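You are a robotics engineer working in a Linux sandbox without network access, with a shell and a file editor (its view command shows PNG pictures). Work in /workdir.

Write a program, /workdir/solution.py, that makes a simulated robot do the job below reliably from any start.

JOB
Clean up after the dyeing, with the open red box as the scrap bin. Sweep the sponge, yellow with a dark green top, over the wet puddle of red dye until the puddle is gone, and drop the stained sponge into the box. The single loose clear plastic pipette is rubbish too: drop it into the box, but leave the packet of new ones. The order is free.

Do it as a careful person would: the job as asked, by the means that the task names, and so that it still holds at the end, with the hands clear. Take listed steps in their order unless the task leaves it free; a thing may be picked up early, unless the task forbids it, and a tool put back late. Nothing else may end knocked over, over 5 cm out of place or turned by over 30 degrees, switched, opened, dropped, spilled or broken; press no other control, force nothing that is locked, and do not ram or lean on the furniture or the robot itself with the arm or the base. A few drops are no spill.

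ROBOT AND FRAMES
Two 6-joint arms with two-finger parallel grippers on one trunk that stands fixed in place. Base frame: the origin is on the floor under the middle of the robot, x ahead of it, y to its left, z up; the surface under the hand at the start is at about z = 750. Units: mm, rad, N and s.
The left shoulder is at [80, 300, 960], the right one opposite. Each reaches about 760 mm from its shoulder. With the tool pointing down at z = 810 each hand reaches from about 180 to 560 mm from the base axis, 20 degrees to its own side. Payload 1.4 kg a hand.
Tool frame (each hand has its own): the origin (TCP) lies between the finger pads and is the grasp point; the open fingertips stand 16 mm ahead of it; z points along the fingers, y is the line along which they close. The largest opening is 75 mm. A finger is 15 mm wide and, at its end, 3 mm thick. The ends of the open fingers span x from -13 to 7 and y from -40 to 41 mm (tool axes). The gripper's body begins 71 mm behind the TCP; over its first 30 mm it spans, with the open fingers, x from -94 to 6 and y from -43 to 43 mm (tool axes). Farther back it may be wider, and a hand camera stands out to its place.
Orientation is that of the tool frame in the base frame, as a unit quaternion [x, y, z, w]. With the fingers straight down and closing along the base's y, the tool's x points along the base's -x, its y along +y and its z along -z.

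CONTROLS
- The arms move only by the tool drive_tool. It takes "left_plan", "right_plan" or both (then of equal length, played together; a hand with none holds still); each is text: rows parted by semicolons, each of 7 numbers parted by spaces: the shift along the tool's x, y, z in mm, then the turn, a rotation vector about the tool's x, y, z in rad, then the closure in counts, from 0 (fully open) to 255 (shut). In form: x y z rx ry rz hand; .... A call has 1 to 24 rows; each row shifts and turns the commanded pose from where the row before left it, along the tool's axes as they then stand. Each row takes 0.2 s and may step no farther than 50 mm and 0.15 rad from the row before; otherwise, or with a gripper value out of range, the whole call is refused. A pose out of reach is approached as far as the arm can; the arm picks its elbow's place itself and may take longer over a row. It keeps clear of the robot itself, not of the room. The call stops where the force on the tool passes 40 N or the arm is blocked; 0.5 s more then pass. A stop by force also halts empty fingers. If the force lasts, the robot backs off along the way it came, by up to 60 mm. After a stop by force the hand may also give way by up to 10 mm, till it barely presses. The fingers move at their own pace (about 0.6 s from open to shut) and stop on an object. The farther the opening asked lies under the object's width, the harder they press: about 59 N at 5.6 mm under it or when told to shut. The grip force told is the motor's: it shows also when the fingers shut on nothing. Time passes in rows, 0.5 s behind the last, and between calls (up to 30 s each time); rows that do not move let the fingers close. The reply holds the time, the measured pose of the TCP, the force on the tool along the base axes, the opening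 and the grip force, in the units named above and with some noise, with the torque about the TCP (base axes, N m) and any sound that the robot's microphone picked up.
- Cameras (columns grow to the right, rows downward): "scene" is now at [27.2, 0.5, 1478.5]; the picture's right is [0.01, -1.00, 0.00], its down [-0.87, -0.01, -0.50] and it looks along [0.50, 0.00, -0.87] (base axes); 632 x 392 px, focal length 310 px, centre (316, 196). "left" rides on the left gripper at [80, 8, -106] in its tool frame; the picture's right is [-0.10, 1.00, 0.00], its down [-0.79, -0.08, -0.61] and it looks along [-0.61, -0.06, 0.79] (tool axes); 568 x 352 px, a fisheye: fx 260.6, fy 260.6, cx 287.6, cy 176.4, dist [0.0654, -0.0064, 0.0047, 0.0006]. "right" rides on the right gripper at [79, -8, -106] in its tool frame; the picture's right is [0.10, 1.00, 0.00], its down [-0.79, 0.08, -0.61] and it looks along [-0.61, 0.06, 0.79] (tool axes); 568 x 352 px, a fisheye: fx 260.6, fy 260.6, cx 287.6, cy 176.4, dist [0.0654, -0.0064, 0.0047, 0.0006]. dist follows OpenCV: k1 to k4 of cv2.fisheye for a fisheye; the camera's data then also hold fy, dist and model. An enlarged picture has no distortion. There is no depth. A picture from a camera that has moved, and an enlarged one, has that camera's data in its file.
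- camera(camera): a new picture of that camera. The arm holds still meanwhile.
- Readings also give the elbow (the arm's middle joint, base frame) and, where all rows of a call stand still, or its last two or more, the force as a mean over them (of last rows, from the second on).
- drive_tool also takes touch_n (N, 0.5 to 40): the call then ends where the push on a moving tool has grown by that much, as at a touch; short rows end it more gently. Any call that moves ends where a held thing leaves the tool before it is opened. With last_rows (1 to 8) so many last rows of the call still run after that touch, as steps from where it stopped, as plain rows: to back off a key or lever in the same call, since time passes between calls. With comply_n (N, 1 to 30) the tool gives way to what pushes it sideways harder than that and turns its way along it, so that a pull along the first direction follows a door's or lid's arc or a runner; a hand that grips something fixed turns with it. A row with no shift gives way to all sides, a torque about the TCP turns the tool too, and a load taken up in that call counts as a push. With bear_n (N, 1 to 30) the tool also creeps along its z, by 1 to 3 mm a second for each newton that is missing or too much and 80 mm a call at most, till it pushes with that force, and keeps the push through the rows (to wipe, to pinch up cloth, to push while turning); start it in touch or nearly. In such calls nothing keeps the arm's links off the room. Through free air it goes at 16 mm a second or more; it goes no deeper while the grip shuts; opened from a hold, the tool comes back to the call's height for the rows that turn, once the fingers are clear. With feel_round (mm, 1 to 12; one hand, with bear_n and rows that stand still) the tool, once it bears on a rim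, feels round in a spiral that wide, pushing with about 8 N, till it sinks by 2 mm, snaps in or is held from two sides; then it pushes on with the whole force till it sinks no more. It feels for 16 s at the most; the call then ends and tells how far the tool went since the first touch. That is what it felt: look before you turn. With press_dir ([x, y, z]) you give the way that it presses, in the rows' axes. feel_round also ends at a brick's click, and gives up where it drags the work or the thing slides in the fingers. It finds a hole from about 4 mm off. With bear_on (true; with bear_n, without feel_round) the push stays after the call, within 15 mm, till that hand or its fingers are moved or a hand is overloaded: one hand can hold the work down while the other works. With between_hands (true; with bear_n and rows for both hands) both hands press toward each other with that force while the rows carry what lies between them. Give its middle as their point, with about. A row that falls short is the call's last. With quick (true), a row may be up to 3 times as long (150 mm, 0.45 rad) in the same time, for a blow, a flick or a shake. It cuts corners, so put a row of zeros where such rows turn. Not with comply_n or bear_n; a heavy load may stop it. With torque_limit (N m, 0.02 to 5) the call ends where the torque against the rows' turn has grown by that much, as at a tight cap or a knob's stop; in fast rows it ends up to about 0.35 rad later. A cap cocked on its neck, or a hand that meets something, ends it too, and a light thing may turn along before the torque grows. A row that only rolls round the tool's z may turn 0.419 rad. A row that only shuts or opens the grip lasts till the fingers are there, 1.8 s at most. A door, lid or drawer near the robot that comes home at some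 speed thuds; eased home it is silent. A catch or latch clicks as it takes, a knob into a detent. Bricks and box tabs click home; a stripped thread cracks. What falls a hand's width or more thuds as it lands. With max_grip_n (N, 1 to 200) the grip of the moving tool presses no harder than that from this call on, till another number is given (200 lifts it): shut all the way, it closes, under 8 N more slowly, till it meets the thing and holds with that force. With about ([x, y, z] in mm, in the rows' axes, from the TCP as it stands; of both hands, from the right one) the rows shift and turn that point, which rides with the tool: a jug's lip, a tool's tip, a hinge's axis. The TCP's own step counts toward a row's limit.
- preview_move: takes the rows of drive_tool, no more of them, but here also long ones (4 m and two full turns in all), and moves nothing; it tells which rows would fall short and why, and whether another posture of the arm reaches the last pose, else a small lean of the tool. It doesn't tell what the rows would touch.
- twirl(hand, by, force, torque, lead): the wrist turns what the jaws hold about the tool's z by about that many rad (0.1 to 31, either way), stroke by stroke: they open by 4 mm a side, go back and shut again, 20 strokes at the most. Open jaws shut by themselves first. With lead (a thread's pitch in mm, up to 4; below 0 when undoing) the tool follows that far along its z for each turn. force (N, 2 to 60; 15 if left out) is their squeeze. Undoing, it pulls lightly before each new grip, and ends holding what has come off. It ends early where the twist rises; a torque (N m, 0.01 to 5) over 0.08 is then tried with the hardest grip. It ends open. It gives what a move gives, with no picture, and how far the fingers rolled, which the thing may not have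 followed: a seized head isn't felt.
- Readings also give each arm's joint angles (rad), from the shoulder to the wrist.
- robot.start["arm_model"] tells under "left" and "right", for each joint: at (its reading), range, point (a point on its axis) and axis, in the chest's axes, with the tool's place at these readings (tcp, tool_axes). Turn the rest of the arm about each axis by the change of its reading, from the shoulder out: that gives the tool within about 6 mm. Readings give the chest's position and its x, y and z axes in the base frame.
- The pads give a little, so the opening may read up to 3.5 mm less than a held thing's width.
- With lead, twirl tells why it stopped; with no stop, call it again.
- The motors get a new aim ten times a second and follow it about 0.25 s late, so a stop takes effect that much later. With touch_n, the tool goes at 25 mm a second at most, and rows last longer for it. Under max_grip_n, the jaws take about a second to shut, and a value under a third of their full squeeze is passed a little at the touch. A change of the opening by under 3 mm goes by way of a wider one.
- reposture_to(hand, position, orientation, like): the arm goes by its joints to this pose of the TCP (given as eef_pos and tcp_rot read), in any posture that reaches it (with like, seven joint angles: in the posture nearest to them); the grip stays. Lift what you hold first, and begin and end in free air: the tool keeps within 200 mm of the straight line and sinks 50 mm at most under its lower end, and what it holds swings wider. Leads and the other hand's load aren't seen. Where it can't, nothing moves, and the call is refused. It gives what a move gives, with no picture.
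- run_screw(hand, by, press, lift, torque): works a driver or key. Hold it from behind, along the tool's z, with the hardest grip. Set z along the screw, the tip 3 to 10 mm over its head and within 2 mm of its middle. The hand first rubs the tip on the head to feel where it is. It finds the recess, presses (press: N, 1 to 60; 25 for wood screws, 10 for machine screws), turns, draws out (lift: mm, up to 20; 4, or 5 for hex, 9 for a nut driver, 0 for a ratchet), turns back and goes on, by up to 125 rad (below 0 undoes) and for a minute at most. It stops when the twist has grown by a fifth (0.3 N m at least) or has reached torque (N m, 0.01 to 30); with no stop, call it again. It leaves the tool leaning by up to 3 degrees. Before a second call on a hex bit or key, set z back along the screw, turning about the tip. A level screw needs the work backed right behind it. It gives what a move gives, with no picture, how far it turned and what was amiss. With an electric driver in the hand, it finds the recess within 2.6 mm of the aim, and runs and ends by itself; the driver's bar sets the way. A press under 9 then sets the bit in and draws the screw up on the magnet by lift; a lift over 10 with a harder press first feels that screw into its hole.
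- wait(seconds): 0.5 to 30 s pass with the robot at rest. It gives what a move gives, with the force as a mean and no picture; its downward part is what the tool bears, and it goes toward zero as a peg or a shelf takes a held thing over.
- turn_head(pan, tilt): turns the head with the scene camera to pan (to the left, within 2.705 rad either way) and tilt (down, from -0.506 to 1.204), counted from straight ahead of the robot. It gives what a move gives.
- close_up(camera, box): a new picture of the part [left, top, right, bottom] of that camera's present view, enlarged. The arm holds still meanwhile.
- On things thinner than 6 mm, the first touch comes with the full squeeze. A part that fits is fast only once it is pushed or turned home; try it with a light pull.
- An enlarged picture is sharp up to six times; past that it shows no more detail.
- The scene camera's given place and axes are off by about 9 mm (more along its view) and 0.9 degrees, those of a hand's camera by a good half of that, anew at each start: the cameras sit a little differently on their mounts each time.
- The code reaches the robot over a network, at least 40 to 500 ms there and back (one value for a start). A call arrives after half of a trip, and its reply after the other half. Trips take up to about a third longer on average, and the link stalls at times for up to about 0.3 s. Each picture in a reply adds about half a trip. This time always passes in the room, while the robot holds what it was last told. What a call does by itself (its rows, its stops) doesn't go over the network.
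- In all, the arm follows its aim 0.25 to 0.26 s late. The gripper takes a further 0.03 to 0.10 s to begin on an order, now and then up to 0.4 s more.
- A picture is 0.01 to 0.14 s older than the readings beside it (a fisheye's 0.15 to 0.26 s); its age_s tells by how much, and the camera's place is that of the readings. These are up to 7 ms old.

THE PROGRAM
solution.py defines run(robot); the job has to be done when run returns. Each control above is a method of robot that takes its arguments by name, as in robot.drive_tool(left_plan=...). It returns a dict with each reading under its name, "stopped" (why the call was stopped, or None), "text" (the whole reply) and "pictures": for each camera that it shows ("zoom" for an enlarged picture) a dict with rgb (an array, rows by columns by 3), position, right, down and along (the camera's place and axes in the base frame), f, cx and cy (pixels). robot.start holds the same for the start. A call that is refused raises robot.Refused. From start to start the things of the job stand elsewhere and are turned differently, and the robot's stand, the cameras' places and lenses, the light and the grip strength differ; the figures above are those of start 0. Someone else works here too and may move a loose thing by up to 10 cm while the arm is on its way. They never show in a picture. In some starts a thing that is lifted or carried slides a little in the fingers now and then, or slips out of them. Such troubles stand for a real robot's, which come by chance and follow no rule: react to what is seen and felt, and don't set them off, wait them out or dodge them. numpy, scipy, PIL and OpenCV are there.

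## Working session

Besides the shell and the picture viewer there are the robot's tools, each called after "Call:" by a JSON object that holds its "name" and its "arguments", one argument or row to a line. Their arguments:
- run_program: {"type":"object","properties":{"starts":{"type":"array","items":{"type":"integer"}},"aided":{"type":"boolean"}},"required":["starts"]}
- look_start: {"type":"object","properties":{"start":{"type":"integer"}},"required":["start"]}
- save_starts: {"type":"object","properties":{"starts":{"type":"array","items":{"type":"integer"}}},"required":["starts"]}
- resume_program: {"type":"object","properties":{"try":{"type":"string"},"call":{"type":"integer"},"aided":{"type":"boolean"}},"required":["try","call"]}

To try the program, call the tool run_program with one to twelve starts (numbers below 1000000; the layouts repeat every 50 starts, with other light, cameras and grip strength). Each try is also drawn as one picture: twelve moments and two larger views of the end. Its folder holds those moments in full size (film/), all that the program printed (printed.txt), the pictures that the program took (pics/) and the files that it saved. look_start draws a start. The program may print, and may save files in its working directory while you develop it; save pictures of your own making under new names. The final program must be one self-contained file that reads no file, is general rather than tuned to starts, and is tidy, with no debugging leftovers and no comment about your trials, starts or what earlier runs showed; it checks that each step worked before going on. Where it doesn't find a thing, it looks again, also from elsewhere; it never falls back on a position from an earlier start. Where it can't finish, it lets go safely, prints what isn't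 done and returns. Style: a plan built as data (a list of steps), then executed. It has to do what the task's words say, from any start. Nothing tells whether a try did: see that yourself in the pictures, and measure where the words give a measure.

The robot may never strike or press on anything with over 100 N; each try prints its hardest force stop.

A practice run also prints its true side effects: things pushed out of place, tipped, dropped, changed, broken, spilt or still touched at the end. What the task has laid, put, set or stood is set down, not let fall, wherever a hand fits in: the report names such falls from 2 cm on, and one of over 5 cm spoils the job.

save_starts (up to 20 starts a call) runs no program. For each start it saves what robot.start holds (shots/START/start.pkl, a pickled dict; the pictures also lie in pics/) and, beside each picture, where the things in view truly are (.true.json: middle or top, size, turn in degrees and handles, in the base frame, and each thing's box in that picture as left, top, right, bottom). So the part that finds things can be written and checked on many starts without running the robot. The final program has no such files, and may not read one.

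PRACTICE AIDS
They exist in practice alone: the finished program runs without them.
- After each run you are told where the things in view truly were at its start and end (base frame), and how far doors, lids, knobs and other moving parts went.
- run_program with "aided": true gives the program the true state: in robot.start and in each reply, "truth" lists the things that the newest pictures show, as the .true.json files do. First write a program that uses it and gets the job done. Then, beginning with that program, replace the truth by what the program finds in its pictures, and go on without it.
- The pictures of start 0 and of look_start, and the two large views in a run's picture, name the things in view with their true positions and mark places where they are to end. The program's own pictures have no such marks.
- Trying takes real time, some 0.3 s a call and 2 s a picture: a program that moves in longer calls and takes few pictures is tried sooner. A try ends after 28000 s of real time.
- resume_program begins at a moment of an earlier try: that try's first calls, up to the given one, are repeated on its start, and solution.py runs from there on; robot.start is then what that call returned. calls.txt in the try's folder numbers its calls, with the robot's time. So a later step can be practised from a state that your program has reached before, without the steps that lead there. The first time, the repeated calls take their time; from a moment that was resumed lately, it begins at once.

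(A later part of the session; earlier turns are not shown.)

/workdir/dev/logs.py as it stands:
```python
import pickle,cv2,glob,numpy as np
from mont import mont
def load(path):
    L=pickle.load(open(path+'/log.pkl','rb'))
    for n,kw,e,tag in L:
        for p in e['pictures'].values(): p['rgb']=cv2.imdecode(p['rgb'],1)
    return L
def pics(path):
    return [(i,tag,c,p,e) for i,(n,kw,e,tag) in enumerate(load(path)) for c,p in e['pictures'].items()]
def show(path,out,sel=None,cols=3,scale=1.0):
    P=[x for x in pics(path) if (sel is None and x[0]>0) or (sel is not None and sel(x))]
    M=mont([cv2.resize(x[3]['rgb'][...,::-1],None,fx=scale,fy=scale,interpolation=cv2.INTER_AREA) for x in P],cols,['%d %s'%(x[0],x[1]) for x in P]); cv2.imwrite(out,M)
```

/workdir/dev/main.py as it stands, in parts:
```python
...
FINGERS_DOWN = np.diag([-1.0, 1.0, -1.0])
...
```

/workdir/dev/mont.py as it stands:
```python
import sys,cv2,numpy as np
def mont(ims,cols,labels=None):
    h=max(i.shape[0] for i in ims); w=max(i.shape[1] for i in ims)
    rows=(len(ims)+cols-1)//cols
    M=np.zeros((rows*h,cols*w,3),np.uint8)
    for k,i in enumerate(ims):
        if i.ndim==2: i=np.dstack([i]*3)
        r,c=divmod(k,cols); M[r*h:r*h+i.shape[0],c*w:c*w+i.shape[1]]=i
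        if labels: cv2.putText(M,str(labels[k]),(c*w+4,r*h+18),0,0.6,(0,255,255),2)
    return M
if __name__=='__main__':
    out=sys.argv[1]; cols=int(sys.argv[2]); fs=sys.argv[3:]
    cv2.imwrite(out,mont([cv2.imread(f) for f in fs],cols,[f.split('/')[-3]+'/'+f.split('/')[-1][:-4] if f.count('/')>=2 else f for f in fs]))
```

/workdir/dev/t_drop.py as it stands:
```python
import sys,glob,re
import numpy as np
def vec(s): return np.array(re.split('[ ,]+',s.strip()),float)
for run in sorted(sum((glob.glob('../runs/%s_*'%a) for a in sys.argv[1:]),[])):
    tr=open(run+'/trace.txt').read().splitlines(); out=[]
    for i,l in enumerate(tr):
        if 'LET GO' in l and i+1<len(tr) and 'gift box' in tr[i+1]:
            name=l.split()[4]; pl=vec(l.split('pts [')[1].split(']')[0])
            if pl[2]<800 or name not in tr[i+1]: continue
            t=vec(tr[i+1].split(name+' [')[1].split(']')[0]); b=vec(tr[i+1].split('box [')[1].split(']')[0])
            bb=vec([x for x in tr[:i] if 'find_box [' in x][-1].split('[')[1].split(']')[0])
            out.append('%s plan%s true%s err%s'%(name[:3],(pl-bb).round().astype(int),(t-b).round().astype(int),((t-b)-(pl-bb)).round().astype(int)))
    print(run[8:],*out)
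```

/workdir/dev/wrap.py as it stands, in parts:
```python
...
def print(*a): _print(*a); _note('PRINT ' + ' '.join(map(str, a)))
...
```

Call:
{"name": "run_program", "arguments": {
  "starts": [133,101,105,110,123,127,130,134],
  "aided": true
}}

```text
start 133: the program ran to its end; ended at 457 s after 207 calls; force stops 0; side effects: none; picture: runs/025_start133/film.png
truly, at the start (base frame, mm): sponge middle [331.0, -90.0, 766.0]; gift box middle [487.0, -79.0, 798.0], turned -4.0 degrees; pipette middle [494.0, 212.0, 758.0], turned 33.0 degrees; spice mould middle [425.0, 375.0, 760.0], turned -90.0 degrees; square glass middle [510.0, 301.0, 780.0], turned -93.0 degrees; place mat middle [477.0, 249.0, 751.0], turned -90.0 degrees; wooden wick holder middle [498.0, 235.0, 752.0], turned 38.0 degrees; paper cup middle [542.0, 389.0, 796.0], turned 108.0 degrees; long candle wick middle [582.0, 284.0, 757.0], turned -85.0 degrees; melting pot middle [488.0, 118.0, 773.0], turned -89.0 degrees; fragrance bottle cap middle [567.0, 454.0, 806.0], turned -98.0 degrees; fragrance bottle middle [567.0, 454.0, 780.0], turned -98.0 degrees; short candle wick middle [680.0, -304.0, 756.0], turned 0.0 degrees; short candle wick middle [680.0, -330.0, 756.0], turned 3.0 degrees; short candle wick middle [680.0, -355.0, 756.0], turned 6.0 degrees; taper candle middle [713.0, 197.0, 962.0], turned -90.0 degrees
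truly, at the end (base frame, mm): sponge middle [475.0, -74.0, 778.0]; gift box middle [487.0, -79.0, 798.0], turned -4.0 degrees; pipette middle [497.0, -80.0, 761.0], turned -53.0 degrees; spice mould middle [426.0, 371.0, 760.0], turned -90.0 degrees; paper towel middle [421.0, 644.0, 751.0], its own corners [[312.0, 533.0, 754.0], [528.0, 531.0, 753.0], [530.0, 756.0, 757.0], [314.0, 758.0, 754.0]], 100% lying open; paper cup middle [543.0, 386.0, 796.0], turned 108.0 degrees; paper towel middle [431.0, 655.0, 750.0], its own corners [[371.0, 512.0, 750.0], [577.0, 602.0, 750.0], [491.0, 799.0, 752.0], [285.0, 709.0, 748.0]], 100% lying open; fragrance bottle cap middle [568.0, 451.0, 806.0], turned -98.0 degrees; square glass middle [511.0, 298.0, 780.0], turned -92.0 degrees; fragrance bottle middle [568.0, 451.0, 780.0], turned -98.0 degrees; place mat middle [479.0, 246.0, 751.0], turned -90.0 degrees; wooden wick holder middle [501.0, 232.0, 752.0], turned 39.0 degrees; long candle wick middle [584.0, 282.0, 757.0], turned -84.0 degrees; candle tin middle [650.0, -530.0, 773.0], turned -90.0 degrees; melting pot middle [491.0, 116.0, 773.0], turned -89.0 degrees; short candle wick middle [680.0, -355.0, 756.0], turned 6.0 degrees
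find the box: done
drop the pipette into the box: done
move the hands clear: done
wipe up the puddle: the right hand was stopped: stopped in row 10 (right hand): the arm was blocked (hand on something outside); the commanded pose is now the measured one
wipe up the puddle: the right hand was stopped: stopped in row 10 (right hand): the arm was blocked (hand on something outside); the commanded pose is now the measured one
wipe up the puddle: done
drop the sponge into the box: done
move the hands clear: done

start 101: the program ran to its end; ended at 239 s after 127 calls; force stops 0; side effects: none; picture: runs/025_start101/film.png
truly, at the start (base frame, mm): sponge middle [453.0, -155.0, 766.0]; gift box middle [641.0, -118.0, 798.0], turned 111.0 degrees; pipette middle [544.0, 162.0, 758.0], turned 33.0 degrees; spice mould middle [475.0, 325.0, 760.0], turned -90.0 degrees; square glass middle [560.0, 251.0, 780.0], turned -93.0 degrees; place mat middle [527.0, 199.0, 751.0], turned -90.0 degrees; paper cup middle [592.0, 339.0, 796.0], turned 108.0 degrees; wooden wick holder middle [548.0, 185.0, 752.0], turned 38.0 degrees; long candle wick middle [632.0, 234.0, 757.0], turned -85.0 degrees; melting pot middle [538.0, 68.0, 773.0], turned -89.0 degrees; paper towel middle [471.0, 594.0, 751.0], its own corners [[362.0, 483.0, 754.0], [578.0, 481.0, 753.0], [580.0, 706.0, 757.0], [364.0, 708.0, 754.0]], 100% lying open; paper towel middle [481.0, 605.0, 750.0], its own corners [[421.0, 462.0, 750.0], [627.0, 552.0, 750.0], [541.0, 749.0, 752.0], [335.0, 659.0, 748.0]], 100% lying open; short candle wick middle [730.0, -354.0, 756.0], turned 0.0 degrees; short candle wick middle [730.0, -380.0, 756.0], turned 3.0 degrees; short candle wick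 middle [730.0, -405.0, 756.0], turned 6.0 degrees; leaf mould middle [758.0, 315.0, 755.0], turned -50.0 degrees
truly, at the end (base frame, mm): sponge middle [650.0, -122.0, 777.0]; gift box middle [643.0, -115.0, 798.0], turned 111.0 degrees; pipette middle [652.0, -112.0, 761.0], turned -29.0 degrees; spice mould middle [476.0, 321.0, 760.0], turned -90.0 degrees; paper towel middle [471.0, 594.0, 751.0], its own corners [[362.0, 483.0, 754.0], [578.0, 481.0, 753.0], [580.0, 706.0, 757.0], [364.0, 708.0, 754.0]], 100% lying open; paper towel middle [481.0, 605.0, 750.0], its own corners [[421.0, 462.0, 750.0], [627.0, 552.0, 750.0], [541.0, 749.0, 752.0], [335.0, 659.0, 748.0]], 100% lying open; paper cup middle [593.0, 336.0, 796.0], turned 108.0 degrees; fragrance bottle cap middle [618.0, 401.0, 806.0], turned -98.0 degrees; fragrance bottle middle [618.0, 401.0, 780.0], turned -98.0 degrees; square glass middle [561.0, 248.0, 780.0], turned -92.0 degrees; place mat middle [529.0, 195.0, 751.0], turned -90.0 degrees; wooden wick holder middle [550.0, 182.0, 752.0], turned 39.0 degrees; long candle wick middle [634.0, 231.0, 757.0], turned -84.0 degrees
find the box: done
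drop the pipette into the box: done
move the hands clear: done
wipe up the puddle: done
drop the sponge into the box: done
move the hands clear: done

start 105: the program ran to its end; ended at 253 s after 130 calls; force stops 0; side effects: gift box was pushed out of place; picture: runs/025_start105/film.png
truly, at the start (base frame, mm): sponge middle [484.0, -45.0, 766.0]; gift box middle [632.0, -93.0, 798.0], turned 17.0 degrees; pipette middle [544.0, 262.0, 758.0], turned 33.0 degrees; place mat middle [527.0, 299.0, 751.0], turned -90.0 degrees; spice mould middle [475.0, 425.0, 760.0], turned -90.0 degrees; wooden wick holder middle [548.0, 285.0, 752.0], turned 38.0 degrees; square glass middle [560.0, 351.0, 780.0], turned -93.0 degrees; melting pot middle [538.0, 168.0, 773.0], turned -89.0 degrees; paper cup middle [592.0, 439.0, 796.0], turned 108.0 degrees; long candle wick middle [632.0, 334.0, 757.0], turned -85.0 degrees; fragrance bottle cap middle [617.0, 504.0, 806.0], turned -98.0 degrees; fragrance bottle middle [617.0, 504.0, 780.0], turned -98.0 degrees; short candle wick middle [730.0, -305.0, 756.0], turned 6.0 degrees; short candle wick middle [730.0, -280.0, 756.0], turned 3.0 degrees; short candle wick middle [730.0, -254.0, 756.0], turned 0.0 degrees; candle tin middle [700.0, -480.0, 773.0], turned -90.0 degrees
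truly, at the end (base frame, mm): sponge middle [727.0, -74.0, 777.0]; gift box middle [720.0, -84.0, 798.0], turned 21.0 degrees; pipette middle [724.0, -93.0, 761.0], turned -20.0 degrees; spice mould middle [476.0, 423.0, 760.0], turned -90.0 degrees; square glass middle [561.0, 348.0, 780.0], turned -92.0 degrees; place mat middle [529.0, 297.0, 751.0], turned -90.0 degrees; paper cup middle [592.0, 437.0, 796.0], turned 108.0 degrees; paper towel middle [471.0, 694.0, 751.0], its own corners [[362.0, 583.0, 754.0], [578.0, 581.0, 753.0], [580.0, 806.0, 757.0], [364.0, 808.0, 754.0]], 100% lying open; wooden wick holder middle [550.0, 283.0, 752.0], turned 39.0 degrees; fragrance bottle cap middle [617.0, 502.0, 806.0], turned -98.0 degrees; paper towel middle [481.0, 705.0, 750.0], its own corners [[421.0, 562.0, 750.0], [627.0, 652.0, 750.0], [541.0, 849.0, 752.0], [335.0, 759.0, 748.0]], 100% lying open; fragrance bottle middle [617.0, 502.0, 780.0], turned -98.0 degrees; long candle wick middle [633.0, 332.0, 757.0], turned -84.0 degrees; melting pot middle [540.0, 167.0, 773.0], turned -89.0 degrees
find the box: done
drop the pipette into the box: done
move the hands clear: done
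wipe up the puddle: done
drop the sponge into the box: done
move the hands clear: done

start 110: the program ran to its end; ended at 350 s after 185 calls; force stops 6, the hardest at 46 N; side effects: none; picture: runs/025_start110/film.png
truly, at the start (base frame, mm): sponge middle [432.0, -89.0, 766.0]; gift box middle [565.0, -149.0, 798.0], turned 91.0 degrees; pipette middle [494.0, 162.0, 758.0], turned 33.0 degrees; spice mould middle [425.0, 325.0, 760.0], turned -90.0 degrees; square glass middle [510.0, 251.0, 780.0], turned -93.0 degrees; paper cup middle [542.0, 339.0, 796.0], turned 108.0 degrees; place mat middle [477.0, 199.0, 751.0], turned -90.0 degrees; wooden wick holder middle [498.0, 185.0, 752.0], turned 38.0 degrees; long candle wick middle [582.0, 234.0, 757.0], turned -85.0 degrees; melting pot middle [488.0, 68.0, 773.0], turned -89.0 degrees; short candle wick middle [680.0, -354.0, 756.0], turned 0.0 degrees; short candle wick middle [680.0, -380.0, 756.0], turned 3.0 degrees; paper towel middle [421.0, 594.0, 751.0], its own corners [[312.0, 483.0, 754.0], [528.0, 481.0, 753.0], [530.0, 706.0, 757.0], [314.0, 708.0, 754.0]], 100% lying open; paper towel middle [431.0, 605.0, 750.0], its own corners [[371.0, 462.0, 750.0], [577.0, 552.0, 750.0], [491.0, 749.0, 752.0], [285.0, 659.0, 748.0]], 100% lying open; leaf mould middle [708.0, 315.0, 755.0], turned -50.0 degrees; christmas mould middle [704.0, 367.0, 778.0], turned -104.0 degrees
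truly, at the end (base frame, mm): sponge middle [554.0, -157.0, 776.0]; gift box middle [565.0, -149.0, 798.0], turned 91.0 degrees; pipette middle [576.0, -148.0, 760.0], turned -47.0 degrees; spice mould middle [425.0, 324.0, 760.0], turned -90.0 degrees; paper towel middle [421.0, 594.0, 751.0], its own corners [[312.0, 483.0, 754.0], [528.0, 481.0, 753.0], [530.0, 706.0, 757.0], [314.0, 708.0, 754.0]], 100% lying open; paper towel middle [431.0, 605.0, 750.0], its own corners [[371.0, 462.0, 750.0], [577.0, 552.0, 750.0], [491.0, 749.0, 752.0], [285.0, 659.0, 748.0]], 100% lying open; paper cup middle [542.0, 337.0, 796.0], turned 108.0 degrees; fragrance bottle cap middle [567.0, 403.0, 806.0], turned -98.0 degrees; fragrance bottle middle [567.0, 403.0, 780.0], turned -98.0 degrees; square glass middle [510.0, 249.0, 780.0], turned -92.0 degrees; place mat middle [478.0, 198.0, 751.0], turned -90.0 degrees; wooden wick holder middle [499.0, 184.0, 752.0], turned 38.0 degrees; long candle wick middle [583.0, 233.0, 757.0], turned -85.0 degrees; short candle wick middle [680.0, -405.0, 756.0], turned 6.0 degrees; candle tin middle [650.0, -580.0, 773.0], turned -90.0 degrees; short candle wick middle [680.0, -380.0, 756.0], turned 3.0 degrees
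find the box: done
drop the pipette into the box: done
move the hands clear: done
wipe up the puddle: the right hand was stopped: stopped in row 3 (right hand): the force on the tool passed its limit at 43 N (the readings are from after the stop); the commanded pose is now the measured one
wipe up the puddle: the right hand was stopped: stopped in row 9 (right hand): the force on the tool passed its limit at 40 N (the readings are from after the stop); the commanded pose is now the measured one
wipe up the puddle: the right hand was stopped: stopped in row 3 (right hand): the force on the tool passed its limit at 46 N (the readings are from after the stop); the commanded pose is now the measured one
wipe up the puddle: the right hand was stopped: stopped in row 8 (right hand): the force on the tool passed its limit at 40 N (the readings are from after the stop); the commanded pose is now the measured one
wipe up the puddle: the right hand was stopped: stopped in row 6 (right hand): the force on the tool passed its limit at 40 N (the readings are from after the stop); the commanded pose is now the measured one
wipe up the puddle: the right hand was stopped: stopped in row 8 (right hand): the force on the tool passed its limit at 40 N (the readings are from after the stop); the commanded pose is now the measured one
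wipe up the puddle: NOT DONE
drop the sponge into the box: done
move the hands clear: done

start 123: the program ran to its end; ended at 713 s after 306 calls; force stops 2, the hardest at 51 N; side effects: none; picture: runs/025_start123/film.png
truly, at the start (base frame, mm): sponge middle [420.0, -130.0, 766.0]; gift box middle [577.0, -74.0, 798.0], turned -1.0 degrees; pipette middle [544.0, 212.0, 758.0], turned 33.0 degrees; spice mould middle [475.0, 375.0, 760.0], turned -90.0 degrees; place mat middle [527.0, 249.0, 751.0], turned -90.0 degrees; square glass middle [560.0, 301.0, 780.0], turned -93.0 degrees; wooden wick holder middle [548.0, 235.0, 752.0], turned 38.0 degrees; paper cup middle [592.0, 389.0, 796.0], turned 108.0 degrees; melting pot middle [538.0, 118.0, 773.0], turned -89.0 degrees; long candle wick middle [632.0, 284.0, 757.0], turned -85.0 degrees; short candle wick middle [730.0, -304.0, 756.0], turned 0.0 degrees; short candle wick middle [730.0, -330.0, 756.0], turned 3.0 degrees; short candle wick middle [730.0, -355.0, 756.0], turned 6.0 degrees; paper towel middle [471.0, 644.0, 751.0], its own corners [[362.0, 533.0, 754.0], [578.0, 531.0, 753.0], [580.0, 756.0, 757.0], [364.0, 758.0, 754.0]], 100% lying open; wooden wick holder middle [740.0, -415.0, 751.0], turned -2.0 degrees; taper candle middle [763.0, 197.0, 962.0], turned -90.0 degrees
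truly, at the end (base frame, mm): sponge middle [594.0, -50.0, 777.0]; gift box middle [584.0, -47.0, 798.0], turned -10.0 degrees; pipette middle [578.0, -50.0, 761.0], turned -56.0 degrees; spice mould middle [477.0, 379.0, 760.0], turned -90.0 degrees; paper towel middle [471.0, 644.0, 751.0], its own corners [[362.0, 533.0, 754.0], [578.0, 531.0, 753.0], [580.0, 756.0, 757.0], [364.0, 758.0, 754.0]], 100% lying open; paper towel middle [481.0, 655.0, 750.0], its own corners [[421.0, 512.0, 750.0], [627.0, 602.0, 750.0], [541.0, 799.0, 752.0], [335.0, 709.0, 748.0]], 100% lying open; paper cup middle [594.0, 393.0, 796.0], turned 108.0 degrees; square glass middle [562.0, 305.0, 780.0], turned -92.0 degrees; place mat middle [530.0, 254.0, 751.0], turned -90.0 degrees; fragrance bottle cap middle [619.0, 458.0, 806.0], turned -98.0 degrees; fragrance bottle middle [619.0, 458.0, 780.0], turned -98.0 degrees; wooden wick holder middle [551.0, 239.0, 752.0], turned 39.0 degrees; long candle wick middle [635.0, 289.0, 757.0], turned -84.0 degrees
find the box: done
drop the pipette into the box: done
move the hands clear: done
wipe up the puddle: the right hand was stopped: stopped in row 1 (right hand): the arm was blocked; the commanded pose is now the measured one
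wipe up the puddle: the right hand does not get where it should
wipe up the puddle: the right hand was stopped: stopped in row 7 (right hand): the force on the tool passed its limit at 51 N (the readings are from after the stop); the commanded pose is now the measured one
wipe up the puddle: the right hand was stopped: stopped in row 1 (right hand): the force on the tool passed its limit at 40 N (the readings are from after the stop); the commanded pose is now the measured one
wipe up the puddle: the right hand does not get where it should
wipe up the puddle: the right hand was stopped: stopped in row 1 (right hand): the arm was blocked (hand on something outside); the commanded pose is now the measured one
wipe up the puddle: NOT DONE
drop the sponge into the box: done
move the hands clear: done

start 127: the program ran to its end; ended at 417 s after 182 calls; force stops 2, the hardest at 40 N; side effects: gift box was pushed out of place; picture: runs/025_start127/film.png
truly, at the start (base frame, mm): sponge middle [422.0, -87.0, 766.0]; gift box middle [578.0, -112.0, 798.0], turned -95.0 degrees; pipette middle [494.0, 212.0, 758.0], turned 33.0 degrees; spice mould middle [425.0, 375.0, 760.0], turned -90.0 degrees; square glass middle [510.0, 301.0, 780.0], turned -93.0 degrees; place mat middle [477.0, 249.0, 751.0], turned -90.0 degrees; wooden wick holder middle [498.0, 235.0, 752.0], turned 38.0 degrees; paper cup middle [542.0, 389.0, 796.0], turned 108.0 degrees; long candle wick middle [582.0, 284.0, 757.0], turned -85.0 degrees; melting pot middle [488.0, 118.0, 773.0], turned -89.0 degrees; short candle wick middle [680.0, -304.0, 756.0], turned 0.0 degrees; short candle wick middle [680.0, -330.0, 756.0], turned 3.0 degrees; short candle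 wick middle [680.0, -355.0, 756.0], turned 6.0 degrees; taper candle middle [713.0, 197.0, 962.0], turned -90.0 degrees; leaf mould middle [708.0, 365.0, 755.0], turned -50.0 degrees; wooden wick holder middle [690.0, -415.0, 751.0], turned -2.0 degrees
truly, at the end (base frame, mm): sponge middle [647.0, -78.0, 777.0]; gift box middle [637.0, -91.0, 798.0], turned -93.0 degrees; pipette middle [638.0, -101.0, 760.0], turned -42.0 degrees; spice mould middle [425.0, 373.0, 760.0], turned -90.0 degrees; paper towel middle [421.0, 644.0, 751.0], its own corners [[312.0, 533.0, 754.0], [528.0, 531.0, 753.0], [530.0, 756.0, 757.0], [314.0, 758.0, 754.0]], 100% lying open; paper cup middle [542.0, 387.0, 796.0], turned 108.0 degrees; paper towel middle [431.0, 655.0, 750.0], its own corners [[371.0, 512.0, 750.0], [577.0, 602.0, 750.0], [491.0, 799.0, 752.0], [285.0, 709.0, 748.0]], 100% lying open; fragrance bottle cap middle [567.0, 452.0, 806.0], turned -98.0 degrees; square glass middle [510.0, 299.0, 780.0], turned -92.0 degrees; fragrance bottle middle [567.0, 452.0, 780.0], turned -98.0 degrees; place mat middle [478.0, 247.0, 751.0], turned -90.0 degrees; wooden wick holder middle [500.0, 233.0, 752.0], turned 39.0 degrees; long candle wick middle [583.0, 283.0, 757.0], turned -84.0 degrees; candle tin middle [650.0, -530.0, 773.0], turned -90.0 degrees; melting pot middle [490.0, 118.0, 773.0], turned -89.0 degrees; short candle wick middle [680.0, -355.0, 756.0], turned 6.0 degrees
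find the box: done
drop the pipette into the box: done
move the hands clear: done
wipe up the puddle: the right hand was stopped: stopped in row 5 (right hand): the force on the tool passed its limit at 40 N (the readings are from after the stop); the commanded pose is now the measured one
wipe up the puddle: the right hand was stopped: stopped in row 5 (right hand): the force on the tool passed its limit at 40 N (the readings are from after the stop); the commanded pose is now the measured one
wipe up the puddle: done
drop the sponge into the box: done
move the hands clear: done

start 130: the program ran to its end; ended at 636 s after 346 calls; force stops 6, the hardest at 40 N; side effects: gift box was pushed out of place; picture: runs/025_start130/film.png
truly, at the start (base frame, mm): sponge middle [487.0, -74.0, 766.0]; gift box middle [700.0, -213.0, 798.0], turned 56.0 degrees; pipette middle [594.0, 162.0, 758.0], turned 33.0 degrees; spice mould middle [525.0, 325.0, 760.0], turned -90.0 degrees; square glass middle [610.0, 251.0, 780.0], turned -93.0 degrees; place mat middle [577.0, 199.0, 751.0], turned -90.0 degrees; paper cup middle [642.0, 339.0, 796.0], turned 108.0 degrees; wooden wick holder middle [598.0, 185.0, 752.0], turned 38.0 degrees; fragrance bottle cap middle [667.0, 404.0, 806.0], turned -98.0 degrees; fragrance bottle middle [667.0, 404.0, 780.0], turned -98.0 degrees; long candle wick middle [682.0, 234.0, 757.0], turned -85.0 degrees; melting pot middle [588.0, 68.0, 773.0], turned -89.0 degrees; paper towel middle [521.0, 594.0, 751.0], its own corners [[412.0, 483.0, 754.0], [628.0, 481.0, 753.0], [630.0, 706.0, 757.0], [414.0, 708.0, 754.0]], 100% lying open; paper towel middle [531.0, 605.0, 750.0], its own corners [[471.0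, 462.0, 750.0], [677.0, 552.0, 750.0], [591.0, 749.0, 752.0], [385.0, 659.0, 748.0]], 100% lying open; short candle wick middle [780.0, -354.0, 756.0], turned 0.0 degrees; short candle wick middle [780.0, -380.0, 756.0], turned 3.0 degrees
truly, at the end (base frame, mm): sponge middle [765.0, -198.0, 777.0]; gift box middle [750.0, -195.0, 798.0], turned 62.0 degrees; pipette middle [750.0, -188.0, 761.0], turned 16.0 degrees; spice mould middle [525.0, 325.0, 760.0], turned -90.0 degrees; paper towel middle [521.0, 594.0, 751.0], its own corners [[412.0, 483.0, 754.0], [628.0, 481.0, 753.0], [630.0, 706.0, 757.0], [414.0, 708.0, 754.0]], 100% lying open; paper towel middle [531.0, 605.0, 750.0], its own corners [[471.0, 462.0, 750.0], [677.0, 552.0, 750.0], [591.0, 749.0, 752.0], [385.0, 659.0, 748.0]], 100% lying open; paper cup middle [642.0, 338.0, 796.0], turned 108.0 degrees; fragrance bottle cap middle [667.0, 404.0, 806.0], turned -98.0 degrees; square glass middle [610.0, 250.0, 780.0], turned -92.0 degrees; fragrance bottle middle [667.0, 404.0, 780.0], turned -98.0 degrees; place mat middle [578.0, 199.0, 751.0], turned -90.0 degrees
find the box: done
drop the pipette into the box: done
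move the hands clear: done
wipe up the puddle: the right hand was stopped: stopped in row 1 (right hand): the force on the tool passed its limit at 40 N (the readings are from after the stop); the commanded pose is now the measured one
wipe up the puddle: the right hand was stopped: stopped in row 2 (right hand): the force on the tool passed its limit at 40 N (the readings are from after the stop); the commanded pose is now the measured one
wipe up the puddle: the right hand was stopped: stopped in row 2 (right hand): the force on the tool passed its limit at 40 N (the readings are from after the stop); the commanded pose is now the measured one
wipe up the puddle: the right hand was stopped: stopped in row 1 (right hand): the force on the tool passed its limit at 40 N (the readings are from after the stop); the commanded pose is now the measured one
wipe up the puddle: the right hand was stopped: stopped in row 2 (right hand): the force on the tool passed its limit at 40 N (the readings are from after the stop); the commanded pose is now the measured one
wipe up the puddle: the right hand was stopped: stopped in row 1 (right hand): the force on the tool passed its limit at 40 N (the readings are from after the stop); the commanded pose is now the measured one
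wipe up the puddle: NOT DONE
drop the sponge into the box: done
move the hands clear: done

start 134: the program ran to its end; ended at 335 s after 160 calls; force stops 0; side effects: none; picture: runs/025_start134/film.png
truly, at the start (base frame, mm): sponge middle [468.0, -114.0, 766.0]; gift box middle [708.0, -136.0, 798.0], turned 61.0 degrees; pipette middle [594.0, 212.0, 758.0], turned 33.0 degrees; spice mould middle [525.0, 375.0, 760.0], turned -90.0 degrees; place mat middle [577.0, 249.0, 751.0], turned -90.0 degrees; square glass middle [610.0, 301.0, 780.0], turned -93.0 degrees; wooden wick holder middle [598.0, 235.0, 752.0], turned 38.0 degrees; paper cup middle [642.0, 389.0, 796.0], turned 108.0 degrees; melting pot middle [588.0, 118.0, 773.0], turned -89.0 degrees; long candle wick middle [682.0, 284.0, 757.0], turned -85.0 degrees; short candle wick middle [780.0, -355.0, 756.0], turned 6.0 degrees; paper towel middle [521.0, 644.0, 751.0], its own corners [[412.0, 533.0, 754.0], [628.0, 531.0, 753.0], [630.0, 756.0, 757.0], [414.0, 758.0, 754.0]], 100% lying open; paper towel middle [531.0, 655.0, 750.0], its own corners [[471.0, 512.0, 750.0], [677.0, 602.0, 750.0], [591.0, 799.0, 752.0], [385.0, 709.0, 748.0]], 100% lying open; wooden wick holder middle [790.0, -415.0, 751.0], turned -2.0 degrees; taper candle middle [813.0, 197.0, 962.0], turned -90.0 degrees; leaf mould middle [808.0, 365.0, 755.0], turned -50.0 degrees
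truly, at the end (base frame, mm): sponge middle [720.0, -131.0, 777.0]; gift box middle [712.0, -129.0, 798.0], turned 57.0 degrees; pipette middle [715.0, -121.0, 761.0], turned 10.0 degrees; spice mould middle [525.0, 374.0, 760.0], turned -90.0 degrees; paper towel middle [521.0, 644.0, 751.0], its own corners [[412.0, 533.0, 754.0], [628.0, 531.0, 753.0], [630.0, 756.0, 757.0], [414.0, 758.0, 754.0]], 100% lying open; paper towel middle [531.0, 655.0, 750.0], its own corners [[471.0, 512.0, 750.0], [677.0, 602.0, 750.0], [591.0, 799.0, 752.0], [385.0, 709.0, 748.0]], 100% lying open; paper cup middle [642.0, 388.0, 796.0], turned 108.0 degrees; square glass middle [610.0, 300.0, 780.0], turned -92.0 degrees; place mat middle [578.0, 249.0, 751.0], turned -90.0 degrees; fragrance bottle cap middle [667.0, 453.0, 806.0], turned -98.0 degrees; fragrance bottle middle [667.0, 453.0, 780.0], turned -98.0 degrees; wooden wick holder middle [599.0, 234.0, 752.0], turned 39.0 degrees
find the box: done
drop the pipette into the box: done
move the hands clear: done
wipe up the puddle: done
drop the sponge into the box: done
move the hands clear: done
```

```bash
cd /workdir/dev; python ev.py 025; python t_drop.py 025; python t_grip.py 024 025
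```

```text
025_start101 stain 0.013 0.012 | gaps 34 28 27 | 81:spo[ 5 -5  0]@clear_vi 82:spo[  9 -15   6]@clear_vi 109:spo[ 12 -19   8]@clear_vi | swings 0 relay 0
025_start105 stain 0.013 0.012 | gaps 29 27 27 | 79:gif[88  9 -1]@rub 81:spo[-9 -8  2]@clear_vi 82:spo[-3 -5 12]@clear_vi 110:spo[12 -5  0]@clear_vi 111:spo[10 -8  5]@clear_vi 124:pip[ -4 -11   0]@drop_in_ | swings 0 relay 0
025_start110 stain | gaps 32 28 28 | | the force on the tool passed its limit at 43 N (the readings are from after the stop); the commanded pose is now the measured one the force on the tool passed its limit at 43 N (the readings are from after the stop); the commanded pose is now the measured one the force on the tool passed its limit at 40 N (the readings are from after the stop); the commanded pose is now the measured one the force on the tool passed its limit at 40 N (the readings are from after the stop); the commanded pose is now the measured one the force on the tool passed its limit at 46 N (the readings are from after the stop); the commanded pose is now the measured one the force on the tool passed its limit at 46 N (the readings are from after the stop); the commanded pose is now the measured one the force on the tool passed its limit at 40 N (the readings are from after the stop); the commanded pose is now the measured one the force on the tool passed its limit at 40 N (the readings are from after the stop); the commanded pose is now the measured one the force on the tool passed its limit at 40 N (the readings are from after the stop); the commanded pose is now the measured one the force on the tool passed its limit at 40 N (the readings are from after the stop); the commanded pose is now the measured one the force on the tool passed its limit at 40 N (the readings are from after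 the stop); the commanded pose is now the measured one the force on the tool passed its limit at 40 N (the readings are from after the stop); the commanded pose is now the measured one NOT DONE swings 0 relay 0
025_start123 stain 0.051 0.013 0.012 | gaps 35 28 28 | 78:gif[3 1 0]@rub 85:gif[1 8 0]@rub 86:spo[15  1 15]@clear_vi 102:gif[ 2 10  0]@rub 104:gif[0 5 0]@rub 113:spo[11  5  5]@clear_vi 141:spo[ 6 -5  2]@clear_vi 142:spo[ 35 -11   2]@clear_vi 198:spo[ 34 -14   5]@clear_vi 229:spo[ 32 -16   6]@clear_vi 260:spo[ 45 -21   4]@clear_vi 289:spo[6 4 6]@clear_vi 300:pip[-12   2   0]@drop_in_ | the arm was blocked; the commanded pose is now the measured one the arm was blocked; the commanded pose is now the measured one the right hand does not get where it should the force on the tool passed its limit at 51 N (the readings are from after the stop); the commanded pose is now the measured one the force on the tool passed its limit at 51 N (the readings are from after the stop); the commanded pose is now the measured one the force on the tool passed its limit at 40 N (the readings are from after the stop); the commanded pose is now the measured one the force on the tool passed its limit at 40 N (the readings are from after the stop); the commanded pose is now the measured one the right hand does not get where it should the arm was blocked (hand on something outside); the commanded pose is now the measured one the arm was blocked (hand on something outside); the commanded pose is now the measured one NOT DONE swings 0 relay 0
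025_start127 stain 0.017 0.019 | gaps 30 25 25 | 127:gif[65 22  0]@rub 128:gif[-6  0  0]@clear_vi 130:spo[-11  -7  13]@clear_vi 158:spo[ 5 -7  5]@clear_vi 159:spo[-10  -4   5]@clear_vi | the force on the tool passed its limit at 40 N (the readings are from after the stop); the commanded pose is now the measured one the force on the tool passed its limit at 40 N (the readings are from after the stop); the commanded pose is now the measured one the force on the tool passed its limit at 40 N (the readings are from after the stop); the commanded pose is now the measured one the force on the tool passed its limit at 40 N (the readings are from after the stop); the commanded pose is now the measured one swings 0 relay 0
025_start130 stain 0.259 0.007 | gaps 33 29 29 | 60:pip[4 6 0]@grip 114:gif[10 -5  0]@rub 123:gif[36 22 -1]@rub 153:spo[  8 -20   1]@clear_vi 154:spo[ 10 -11  10]@clear_vi 180:spo[ 11 -16   2]@clear_vi 181:spo[16 -9 16]@clear_vi 207:spo[ 10 -15   2]@clear_vi 208:spo[ 15 -10  16]@clear_vi 235:spo[ 13 -17   2]@clear_vi 236:spo[12 -8 15]@clear_vi 264:spo[  6 -10   1]@clear_vi 265:spo[ 25 -22   9]@clear_vi 294:spo[  7 -13   1]@clear_vi 295:spo[ 22 -20   8]@clear_vi 325:spo[ 12 -16   2]@clear_vi 326:spo[ 11 -12  11]@clear_vi | the force on the tool passed its limit at 40 N (the readings are from after the stop); the commanded pose is now the measured one the force on the tool passed its limit at 40 N (the readings are from after the stop); the commanded pose is now the measured one the force on the tool passed its limit at 40 N (the readings are from after the stop); the commanded pose is now the measured one the force on the tool passed its limit at 40 N (the readings are from after the stop); the commanded pose is now the measured one the force on the tool passed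 its limit at 40 N (the readings are from after the stop); the commanded pose is now the measured one the force on the tool passed its limit at 40 N (the readings are from after the stop); the commanded pose is now the measured one the force on the tool passed its limit at 40 N (the readings are from after the stop); the commanded pose is now the measured one the force on the tool passed its limit at 40 N (the readings are from after the stop); the commanded pose is now the measured one the force on the tool passed its limit at 40 N (the readings are from after the stop); the commanded pose is now the measured one the force on the tool passed its limit at 40 N (the readings are from after the stop); the commanded pose is now the measured one the force on the tool passed its limit at 40 N (the readings are from after the stop); the commanded pose is now the measured one the force on the tool passed its limit at 40 N (the readings are from after the stop); the commanded pose is now the measured one NOT DONE swings 0 relay 1
025_start133 stain 0.104 0.015 0.016 0.017 | gaps 34 36 28 | | the arm was blocked (hand on something outside); the commanded pose is now the measured one the arm was blocked (hand on something outside); the commanded pose is now the measured one the arm was blocked (hand on something outside); the commanded pose is now the measured one the arm was blocked (hand on something outside); the commanded pose is now the measured one swings 0 relay 0
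025_start134 stain -0.000 0.001 | gaps 36 29 29 | 23:pip[ 5 -6  0]@grip 54:pip[1 9 0]@grip 104:gif[3 6 0]@rub 113:spo[ 2 -7  0]@clear_vi 114:spo[ 18 -23   4]@clear_vi 141:spo[  6 -11   1]@clear_vi 142:spo[ 16 -19   6]@clear_vi | swings 0 relay 1
025_start101 pip plan[  4  -2 100] true[ 5  7 83] err[  1   8 -16] spo plan[-1 -2 42] true[ -6 -11  38] err[ -5 -10  -4]
025_start105 pip plan[  2  -5 110] true[14  7 92] err[ 12  12 -18] spo plan[-8 11 82] true[-5 17 74] err[ 4  6 -8]
025_start110 pip plan[  9 -11 102] true[  6 -13 106] err[-3 -2  4] spo plan[ 1  2 28] true[-5 -7 25] err[-6 -9 -4]
025_start123 pip plan[ 14 -13  96] true[22 -2 78] err[  8  11 -18] spo plan[ 1  6 40] true[11  4 30] err[ 10  -2 -10]
025_start127 pip plan[  9 -11 104] true[ 14 -27 104] err[  5 -16   0] spo plan[ 4  6 42] true[16  4 43] err[12 -2  0]
025_start130 pip plan[13  3 98] true[20  2 80] err[  7  -1 -18] spo plan[-7 -6 94] true[12 -3 77] err[ 19   2 -18]
025_start133 pip plan[  2 -10  98] true[ 6 -4 87] err[  4   6 -10] spo plan[-1  7 30] true[-7 10 26] err[-6  3 -4]
025_start134 pip plan[ 12   4 100] true[10 14 78] err[ -2  10 -22] spo plan[-4 -5 56] true[ 1  0 43] err[  5   5 -14]
024_start104 l miss -2.2 z772 path 0,10 -1,2 1,2 | bulb before -0 after -1 F 1.0 [0. 5.]
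024_start114 l miss -0.6 z771 path -1,9 -2,2 -5,2 | bulb before -0 after -7 F 1.0 [-0.  4.]
024_start117 l miss 1.1 z773 path -3,11 -5,1 -5,1 -3,0 | bulb before -0 after -1 F 2.0 [1. 5.]
024_start122 l miss -1.8 z773 path -2,11 -3,10 -1,10 | bulb before -0 after -2 F 2.0 [1. 5.]
024_start122 r miss 2.4 z772 path 1,10 1,3 4,3 | bulb before 0 after 7 F 2.0 [-2.  3.]
024_start133 l miss 0.4 z774 path -3,21 -3,3 -3,3 -6,3 | bulb before -0 after -8 F 0.0 [0. 6.]
025_start101 l miss -0.6 z775 path -2,18 -5,4 -5,4 -3,3 | bulb before -0 after -5 F -5.0 [1. 5.]
025_start105 l miss 0.1 z771 path -1,8 -1,4 1,4 | bulb before -0 after 1 F -4.0 [-1.  5.]
025_start110 l miss 0.2 z771 path -2,10 -2,2 -2,2 3,1 | bulb before -0 after 3 F 4.0 [0. 6.]
025_start123 l miss -0.9 z773 path -4,14 -4,3 -4,3 -2,3 | bulb before -0 after -3 F 3.0 [-1.  5.]
025_start127 l miss -1.6 z774 path 1,8 0,2 1,2 | bulb before -0 after -0 F 1.0 [1. 4.]
025_start130 l miss -1.5 z771 path -1,10 -1,7 -2,7 | bulb before -0 after -3 F 8.0 [-1.  6.]
025_start130 r miss -2.1 z772 path 3,18 5,1 5,1 9,1 | bulb before 0 after 8 F 6.0 [-1.  5.]
025_start133 l miss 0.1 z773 path 1,9 -0,4 2,3 | bulb before -0 after 1 F 0.0 [-0.  5.]
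025_start134 l miss -3.5 z771 path -3,13 -4,5 -3,5 | bulb before -1 after -7 F 5.0 [0. 4.]
025_start134 r miss 3.4 z772 path -0,11 0,7 4,7 | bulb before -0 after 7 F -0.0 [2. 4.]
```

View /workdir/out/m.png

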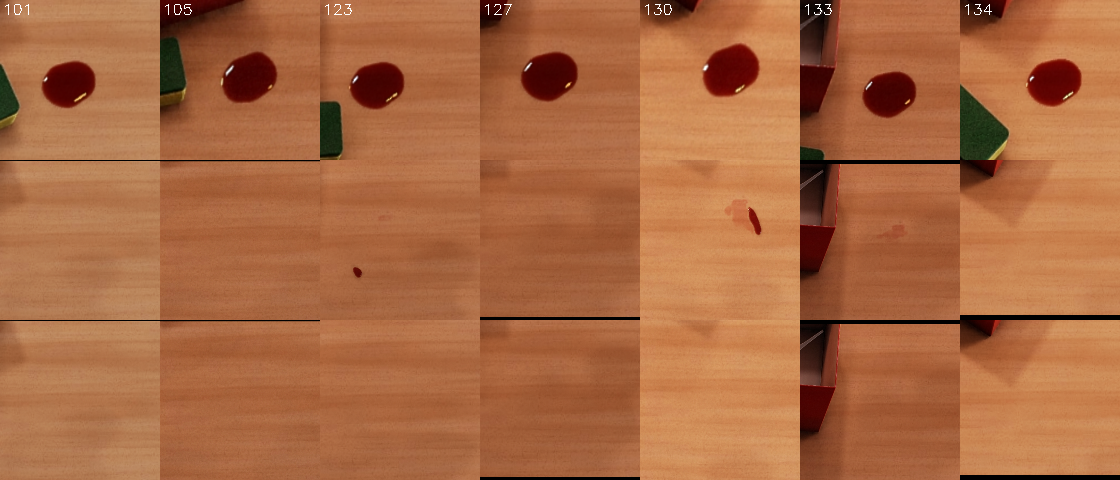

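```bash
cd /workdir/dev; cat > t_rub.py <<'E'
import sys
from logs import *
from main import *
L=load('../runs/'+sys.argv[1]); a,b=int(sys.argv[2]),int(sys.argv[3]); prev=None
for i,(n,kw,e,tag) in enumerate(L):
    if n!='drive_tool' or 'right_plan' not in kw: continue
    p=np.array(e['right_eef_pos']); R=Rotation.from_quat(e['right_tcp_rot']).as_matrix()
    if a<=i<=b:
        rows=np.array([r.split() for r in kw['right_plan'].split(';')],float); sh=prev[1]@rows[:,:3].sum(0)
        ypr=np.round(Rotation.from_matrix(R@FINGERS_DOWN).as_euler('ZXY',degrees=True)[[0,2,1]]*[1,-1,1]).astype(int)
        T={t['name']:t['centre'] for t in e.get('truth',[])}
        print(i,'B' if 'bear_n' in kw else ' ','r%d'%len(rows),'cmd',sh.round().astype(int),'->',p.round().astype(int),ypr,'F',np.round(e['right_contact_force']).astype(int),'g%.0f'%e['right_finger_gap'],np.array(T.get('sponge',[0])).astype(int),np.array(T.get('gift box',[0])).astype(int)[:2],(e['stopped'] or '')[:45])
    prev=p,R
E
grep -h plan_wipe ../runs/025_start105/trace.txt ../runs/025_start110/trace.txt | cut -c1-70 | head -4; python t_rub.py 025_start105 60 83; echo; python t_rub.py 025_start110 58 80
```

```text
59 t115 plan_wipe [ 489. -174.  778.] ypr[16. 21.  0.] cost 0 along 0
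88 t175 plan_wipe [ 489. -174.  778.] ypr[16. 21.  0.] cost 0 along 0
67 t120 plan_wipe [ 426. -293.  773.] ypr[33. 36.  0.] cost 0 along 0
88 t171 plan_wipe [ 426. -293.  773.] ypr[33. 36.  0.] cost 0 along 0
60   r17 cmd [ 77 -69   6] -> [ 490 -171  914] [17 21  1] F [9 3 0] g26 [ 494 -169  901] [632 -93] 
61   r7 cmd [   0   -3 -120] -> [ 495 -173  805] [16 22  0] F [-2  0  2] g26 [ 500 -172  793] [632 -93] 
62   r1 cmd [ -6  -1 -12] -> [ 488 -175  792] [16 21  0] F [0 1 2] g26 [ 493 -174  780] [632 -93] 
63 B r7 cmd [0 0 0] -> [ 489 -175  778] [16 21  0] F [-1  0  4] g26 [ 494 -174  768] [632 -93] 
64 B r7 cmd [0 0 0] -> [ 490 -175  776] [16 21  0] F [-3 -1  5] g26 [ 495 -174  767] [632 -93] 
65 B r4 cmd [-19  65   0] -> [ 481 -127  775] [15 23 -3] F [ 1 -4  5] g26 [ 488 -133  767] [632 -93] 
66 B r7 cmd [  32 -130    0] -> [ 513 -216  771] [18 25  3] F [-7  4  7] g26 [ 519 -209  767] [632 -93] 
67 B r7 cmd [-48 124   0] -> [ 495 -138  770] [13 27 -6] F [-3 -8  9] g27 [ 504 -146  766] [632 -93] 
68 B r7 cmd [  22 -131    0] -> [ 510 -197  768] [20 29  7] F [-3  7 11] g26 [ 515 -189  767] [632 -93] 
69 B r7 cmd [-38 133   0] -> [ 504 -157  770] [ 10  28 -11] F [ -2 -11  13] g25 [ 513 -168  766] [632 -93] 
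70 B r8 cmd [  37 -142    0] -> [ 514 -187  768] [21 26 10] F [-9  8 16] g24 [ 517 -178  767] [632 -93] 
71 B r9 cmd [-50 155   0] -> [ 507 -147  770] [ 11  26 -12] F [ -3 -13  16] g24 [ 516 -158  766] [632 -93] 
72 B r9 cmd [  39 -172    0] -> [ 522 -188  768] [21 25 13] F [-10   9  17] g23 [ 525 -178  768] [632 -93] 
73 B r10 cmd [-77 163   0] -> [ 512 -142  770] [ 10  29 -12] F [ -3 -13  17] g23 [ 522 -154  767] [632 -93] 
74 B r10 cmd [  20 -182    0] -> [ 525 -190  768] [23 31 12] F [-7 10 17] g23 [ 529 -178  768] [632 -93] 
75 B r10 cmd [-94 160   0] -> [ 508 -136  769] [  8  36 -10] F [  1 -13  17] g24 [ 520 -148  767] [632 -93] 
76 B r10 cmd [   8 -185    0] -> [ 519 -207  766] [24 38  8] F [-3 10 15] g23 [ 526 -196  768] [632 -93] 
77 B r10 cmd [-83 163   0] -> [ 494 -138  768] [ 7 40 -9] F [  4 -13  18] g24 [ 508 -149  767] [632 -93] 
78 B r10 cmd [  22 -181    0] -> [ 508 -203  766] [25 39 10] F [-5 12 16] g23 [ 516 -192  768] [632 -93] 
79   r10 cmd [229 132 111] -> [ 630 -199  779] [14 21 -2] F [-5  0 22] g24 [ 621 -198  766] [720 -84] 
80   r3 cmd [-15  -3  55] -> [ 614 -202  773] [13 18 -4] F [10  2  5] g24 [ 619 -199  766] [720 -84] 
81   r2 cmd [ 2  1 30] -> [ 604 -208  777] [13 17 -4] F [1 2 2] g24 [ 610 -207  768] [720 -84] 
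82   r2 cmd [12  7 30] -> [ 602 -212  793] [14 17 -3] F [-5 -2 -2] g24 [ 607 -212  780] [720 -84] 
83   r2 cmd [14 10 30] -> [ 619 -204  828] [14 22 -2] F [-3 -1 -1] g24 [ 624 -205  814] [720 -84] 

59   r5 cmd [ -1   3 -33] -> [430 -83 775] [-62  36   0] F [-1 -2  1] g75 [432 -89 766] [ 565 -149] 
60   r1 cmd [-3  0 -2] -> [426 -85 769] [-62  36   0] F [2 1 3] g75 [432 -89 766] [ 565 -149] 
61   r1 cmd [1 1 3] -> [426 -84 769] [-62  36   0] F [2 1 0] g75 [432 -89 766] [ 565 -149] 
62   r1 cmd [1 1 4] -> [425 -85 771] [-62  36  -1] F [-2 -2 -1] g75 [432 -89 766] [ 565 -149] 
63   r1 cmd [2 2 2] -> [426 -84 771] [-62  36   0] F [-2 -2 -1] g75 [432 -89 766] [ 565 -149] 
64   r1 cmd [0 0 0] -> [427 -83 773] [-62  36   0] F [-1  0  0] g32 [431 -90 767] [ 565 -149] 
65   r3 cmd [ 0  0 55] -> [428 -84 824] [-62  36   0] F [ 7  6 -2] g28 [431 -90 816] [ 565 -149] 
66   r5 cmd [-1  1 81] -> [427 -84 902] [-62  36   0] F [ 0  0 -2] g28 [431 -90 893] [ 565 -149] 
68   r22 cmd [-220  -93   26] -> [ 426 -289  912] [32 37  0] F [0 1 0] g28 [ 428 -287  906] [ 565 -149] 
69   r7 cmd [   1   -3 -124] -> [ 429 -292  791] [33 37  0] F [-2  1  2] g28 [ 431 -290  786] [ 565 -149] 
70   r1 cmd [-2 -1 -4] -> [ 427 -292  788] [33 36  0] F [-2  1  3] g28 [ 429 -290  782] [ 565 -149] 
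71 B r7 cmd [0 0 0] -> [ 428 -293  770] [33 37  0] F [-1  0  8] g28 [ 430 -290  767] [ 565 -149] 
72 B r7 cmd [0 0 0] -> [ 429 -292  768] [33 37  0] F [-2  0  7] g28 [ 431 -290  767] [ 565 -149] 
73 B r4 cmd [-39  56   0] -> [ 417 -249  768] [31 40 -5] F [ 4 -6  3] g28 [ 421 -251  767] [ 565 -149] 
74 B r7 cmd [  59 -121    0] -> [ 441 -304  766] [38 43 10] F [-5 10 12] g25 [ 442 -295  768] [ 565 -149] 
75 B r7 cmd [-78 111   0] -> [ 434 -282  768] [ 26  43 -13] F [ -4 -13  16] g25 [ 439 -288  767] [ 565 -149] 
76 B r8 cmd [  70 -132    0] -> [ 444 -303  766] [37 42 16] F [-12  10  19] g23 [ 444 -294  768] [ 565 -149] 
77 B r9 cmd [-86 146   0] -> [ 437 -272  768] [ 23  40 -16] F [ -9 -15  24] g23 [ 440 -280  768] [ 565 -149] 
78 B r9 cmd [  92 -153    0] -> [ 450 -296  767] [32 31 21] F [-14   6  23] g22 [ 449 -288  769] [ 565 -149] 
79 B r10 cmd [-100  150    0] -> [ 440 -268  769] [ 23  35 -16] F [ -3 -16  14] g22 [ 443 -276  768] [ 565 -149] 
80 B r10 cmd [  88 -157    0] -> [ 453 -291  768] [32 29 21] F [-17   6  19] g23 [ 451 -284  769] [ 565 -149] 
```

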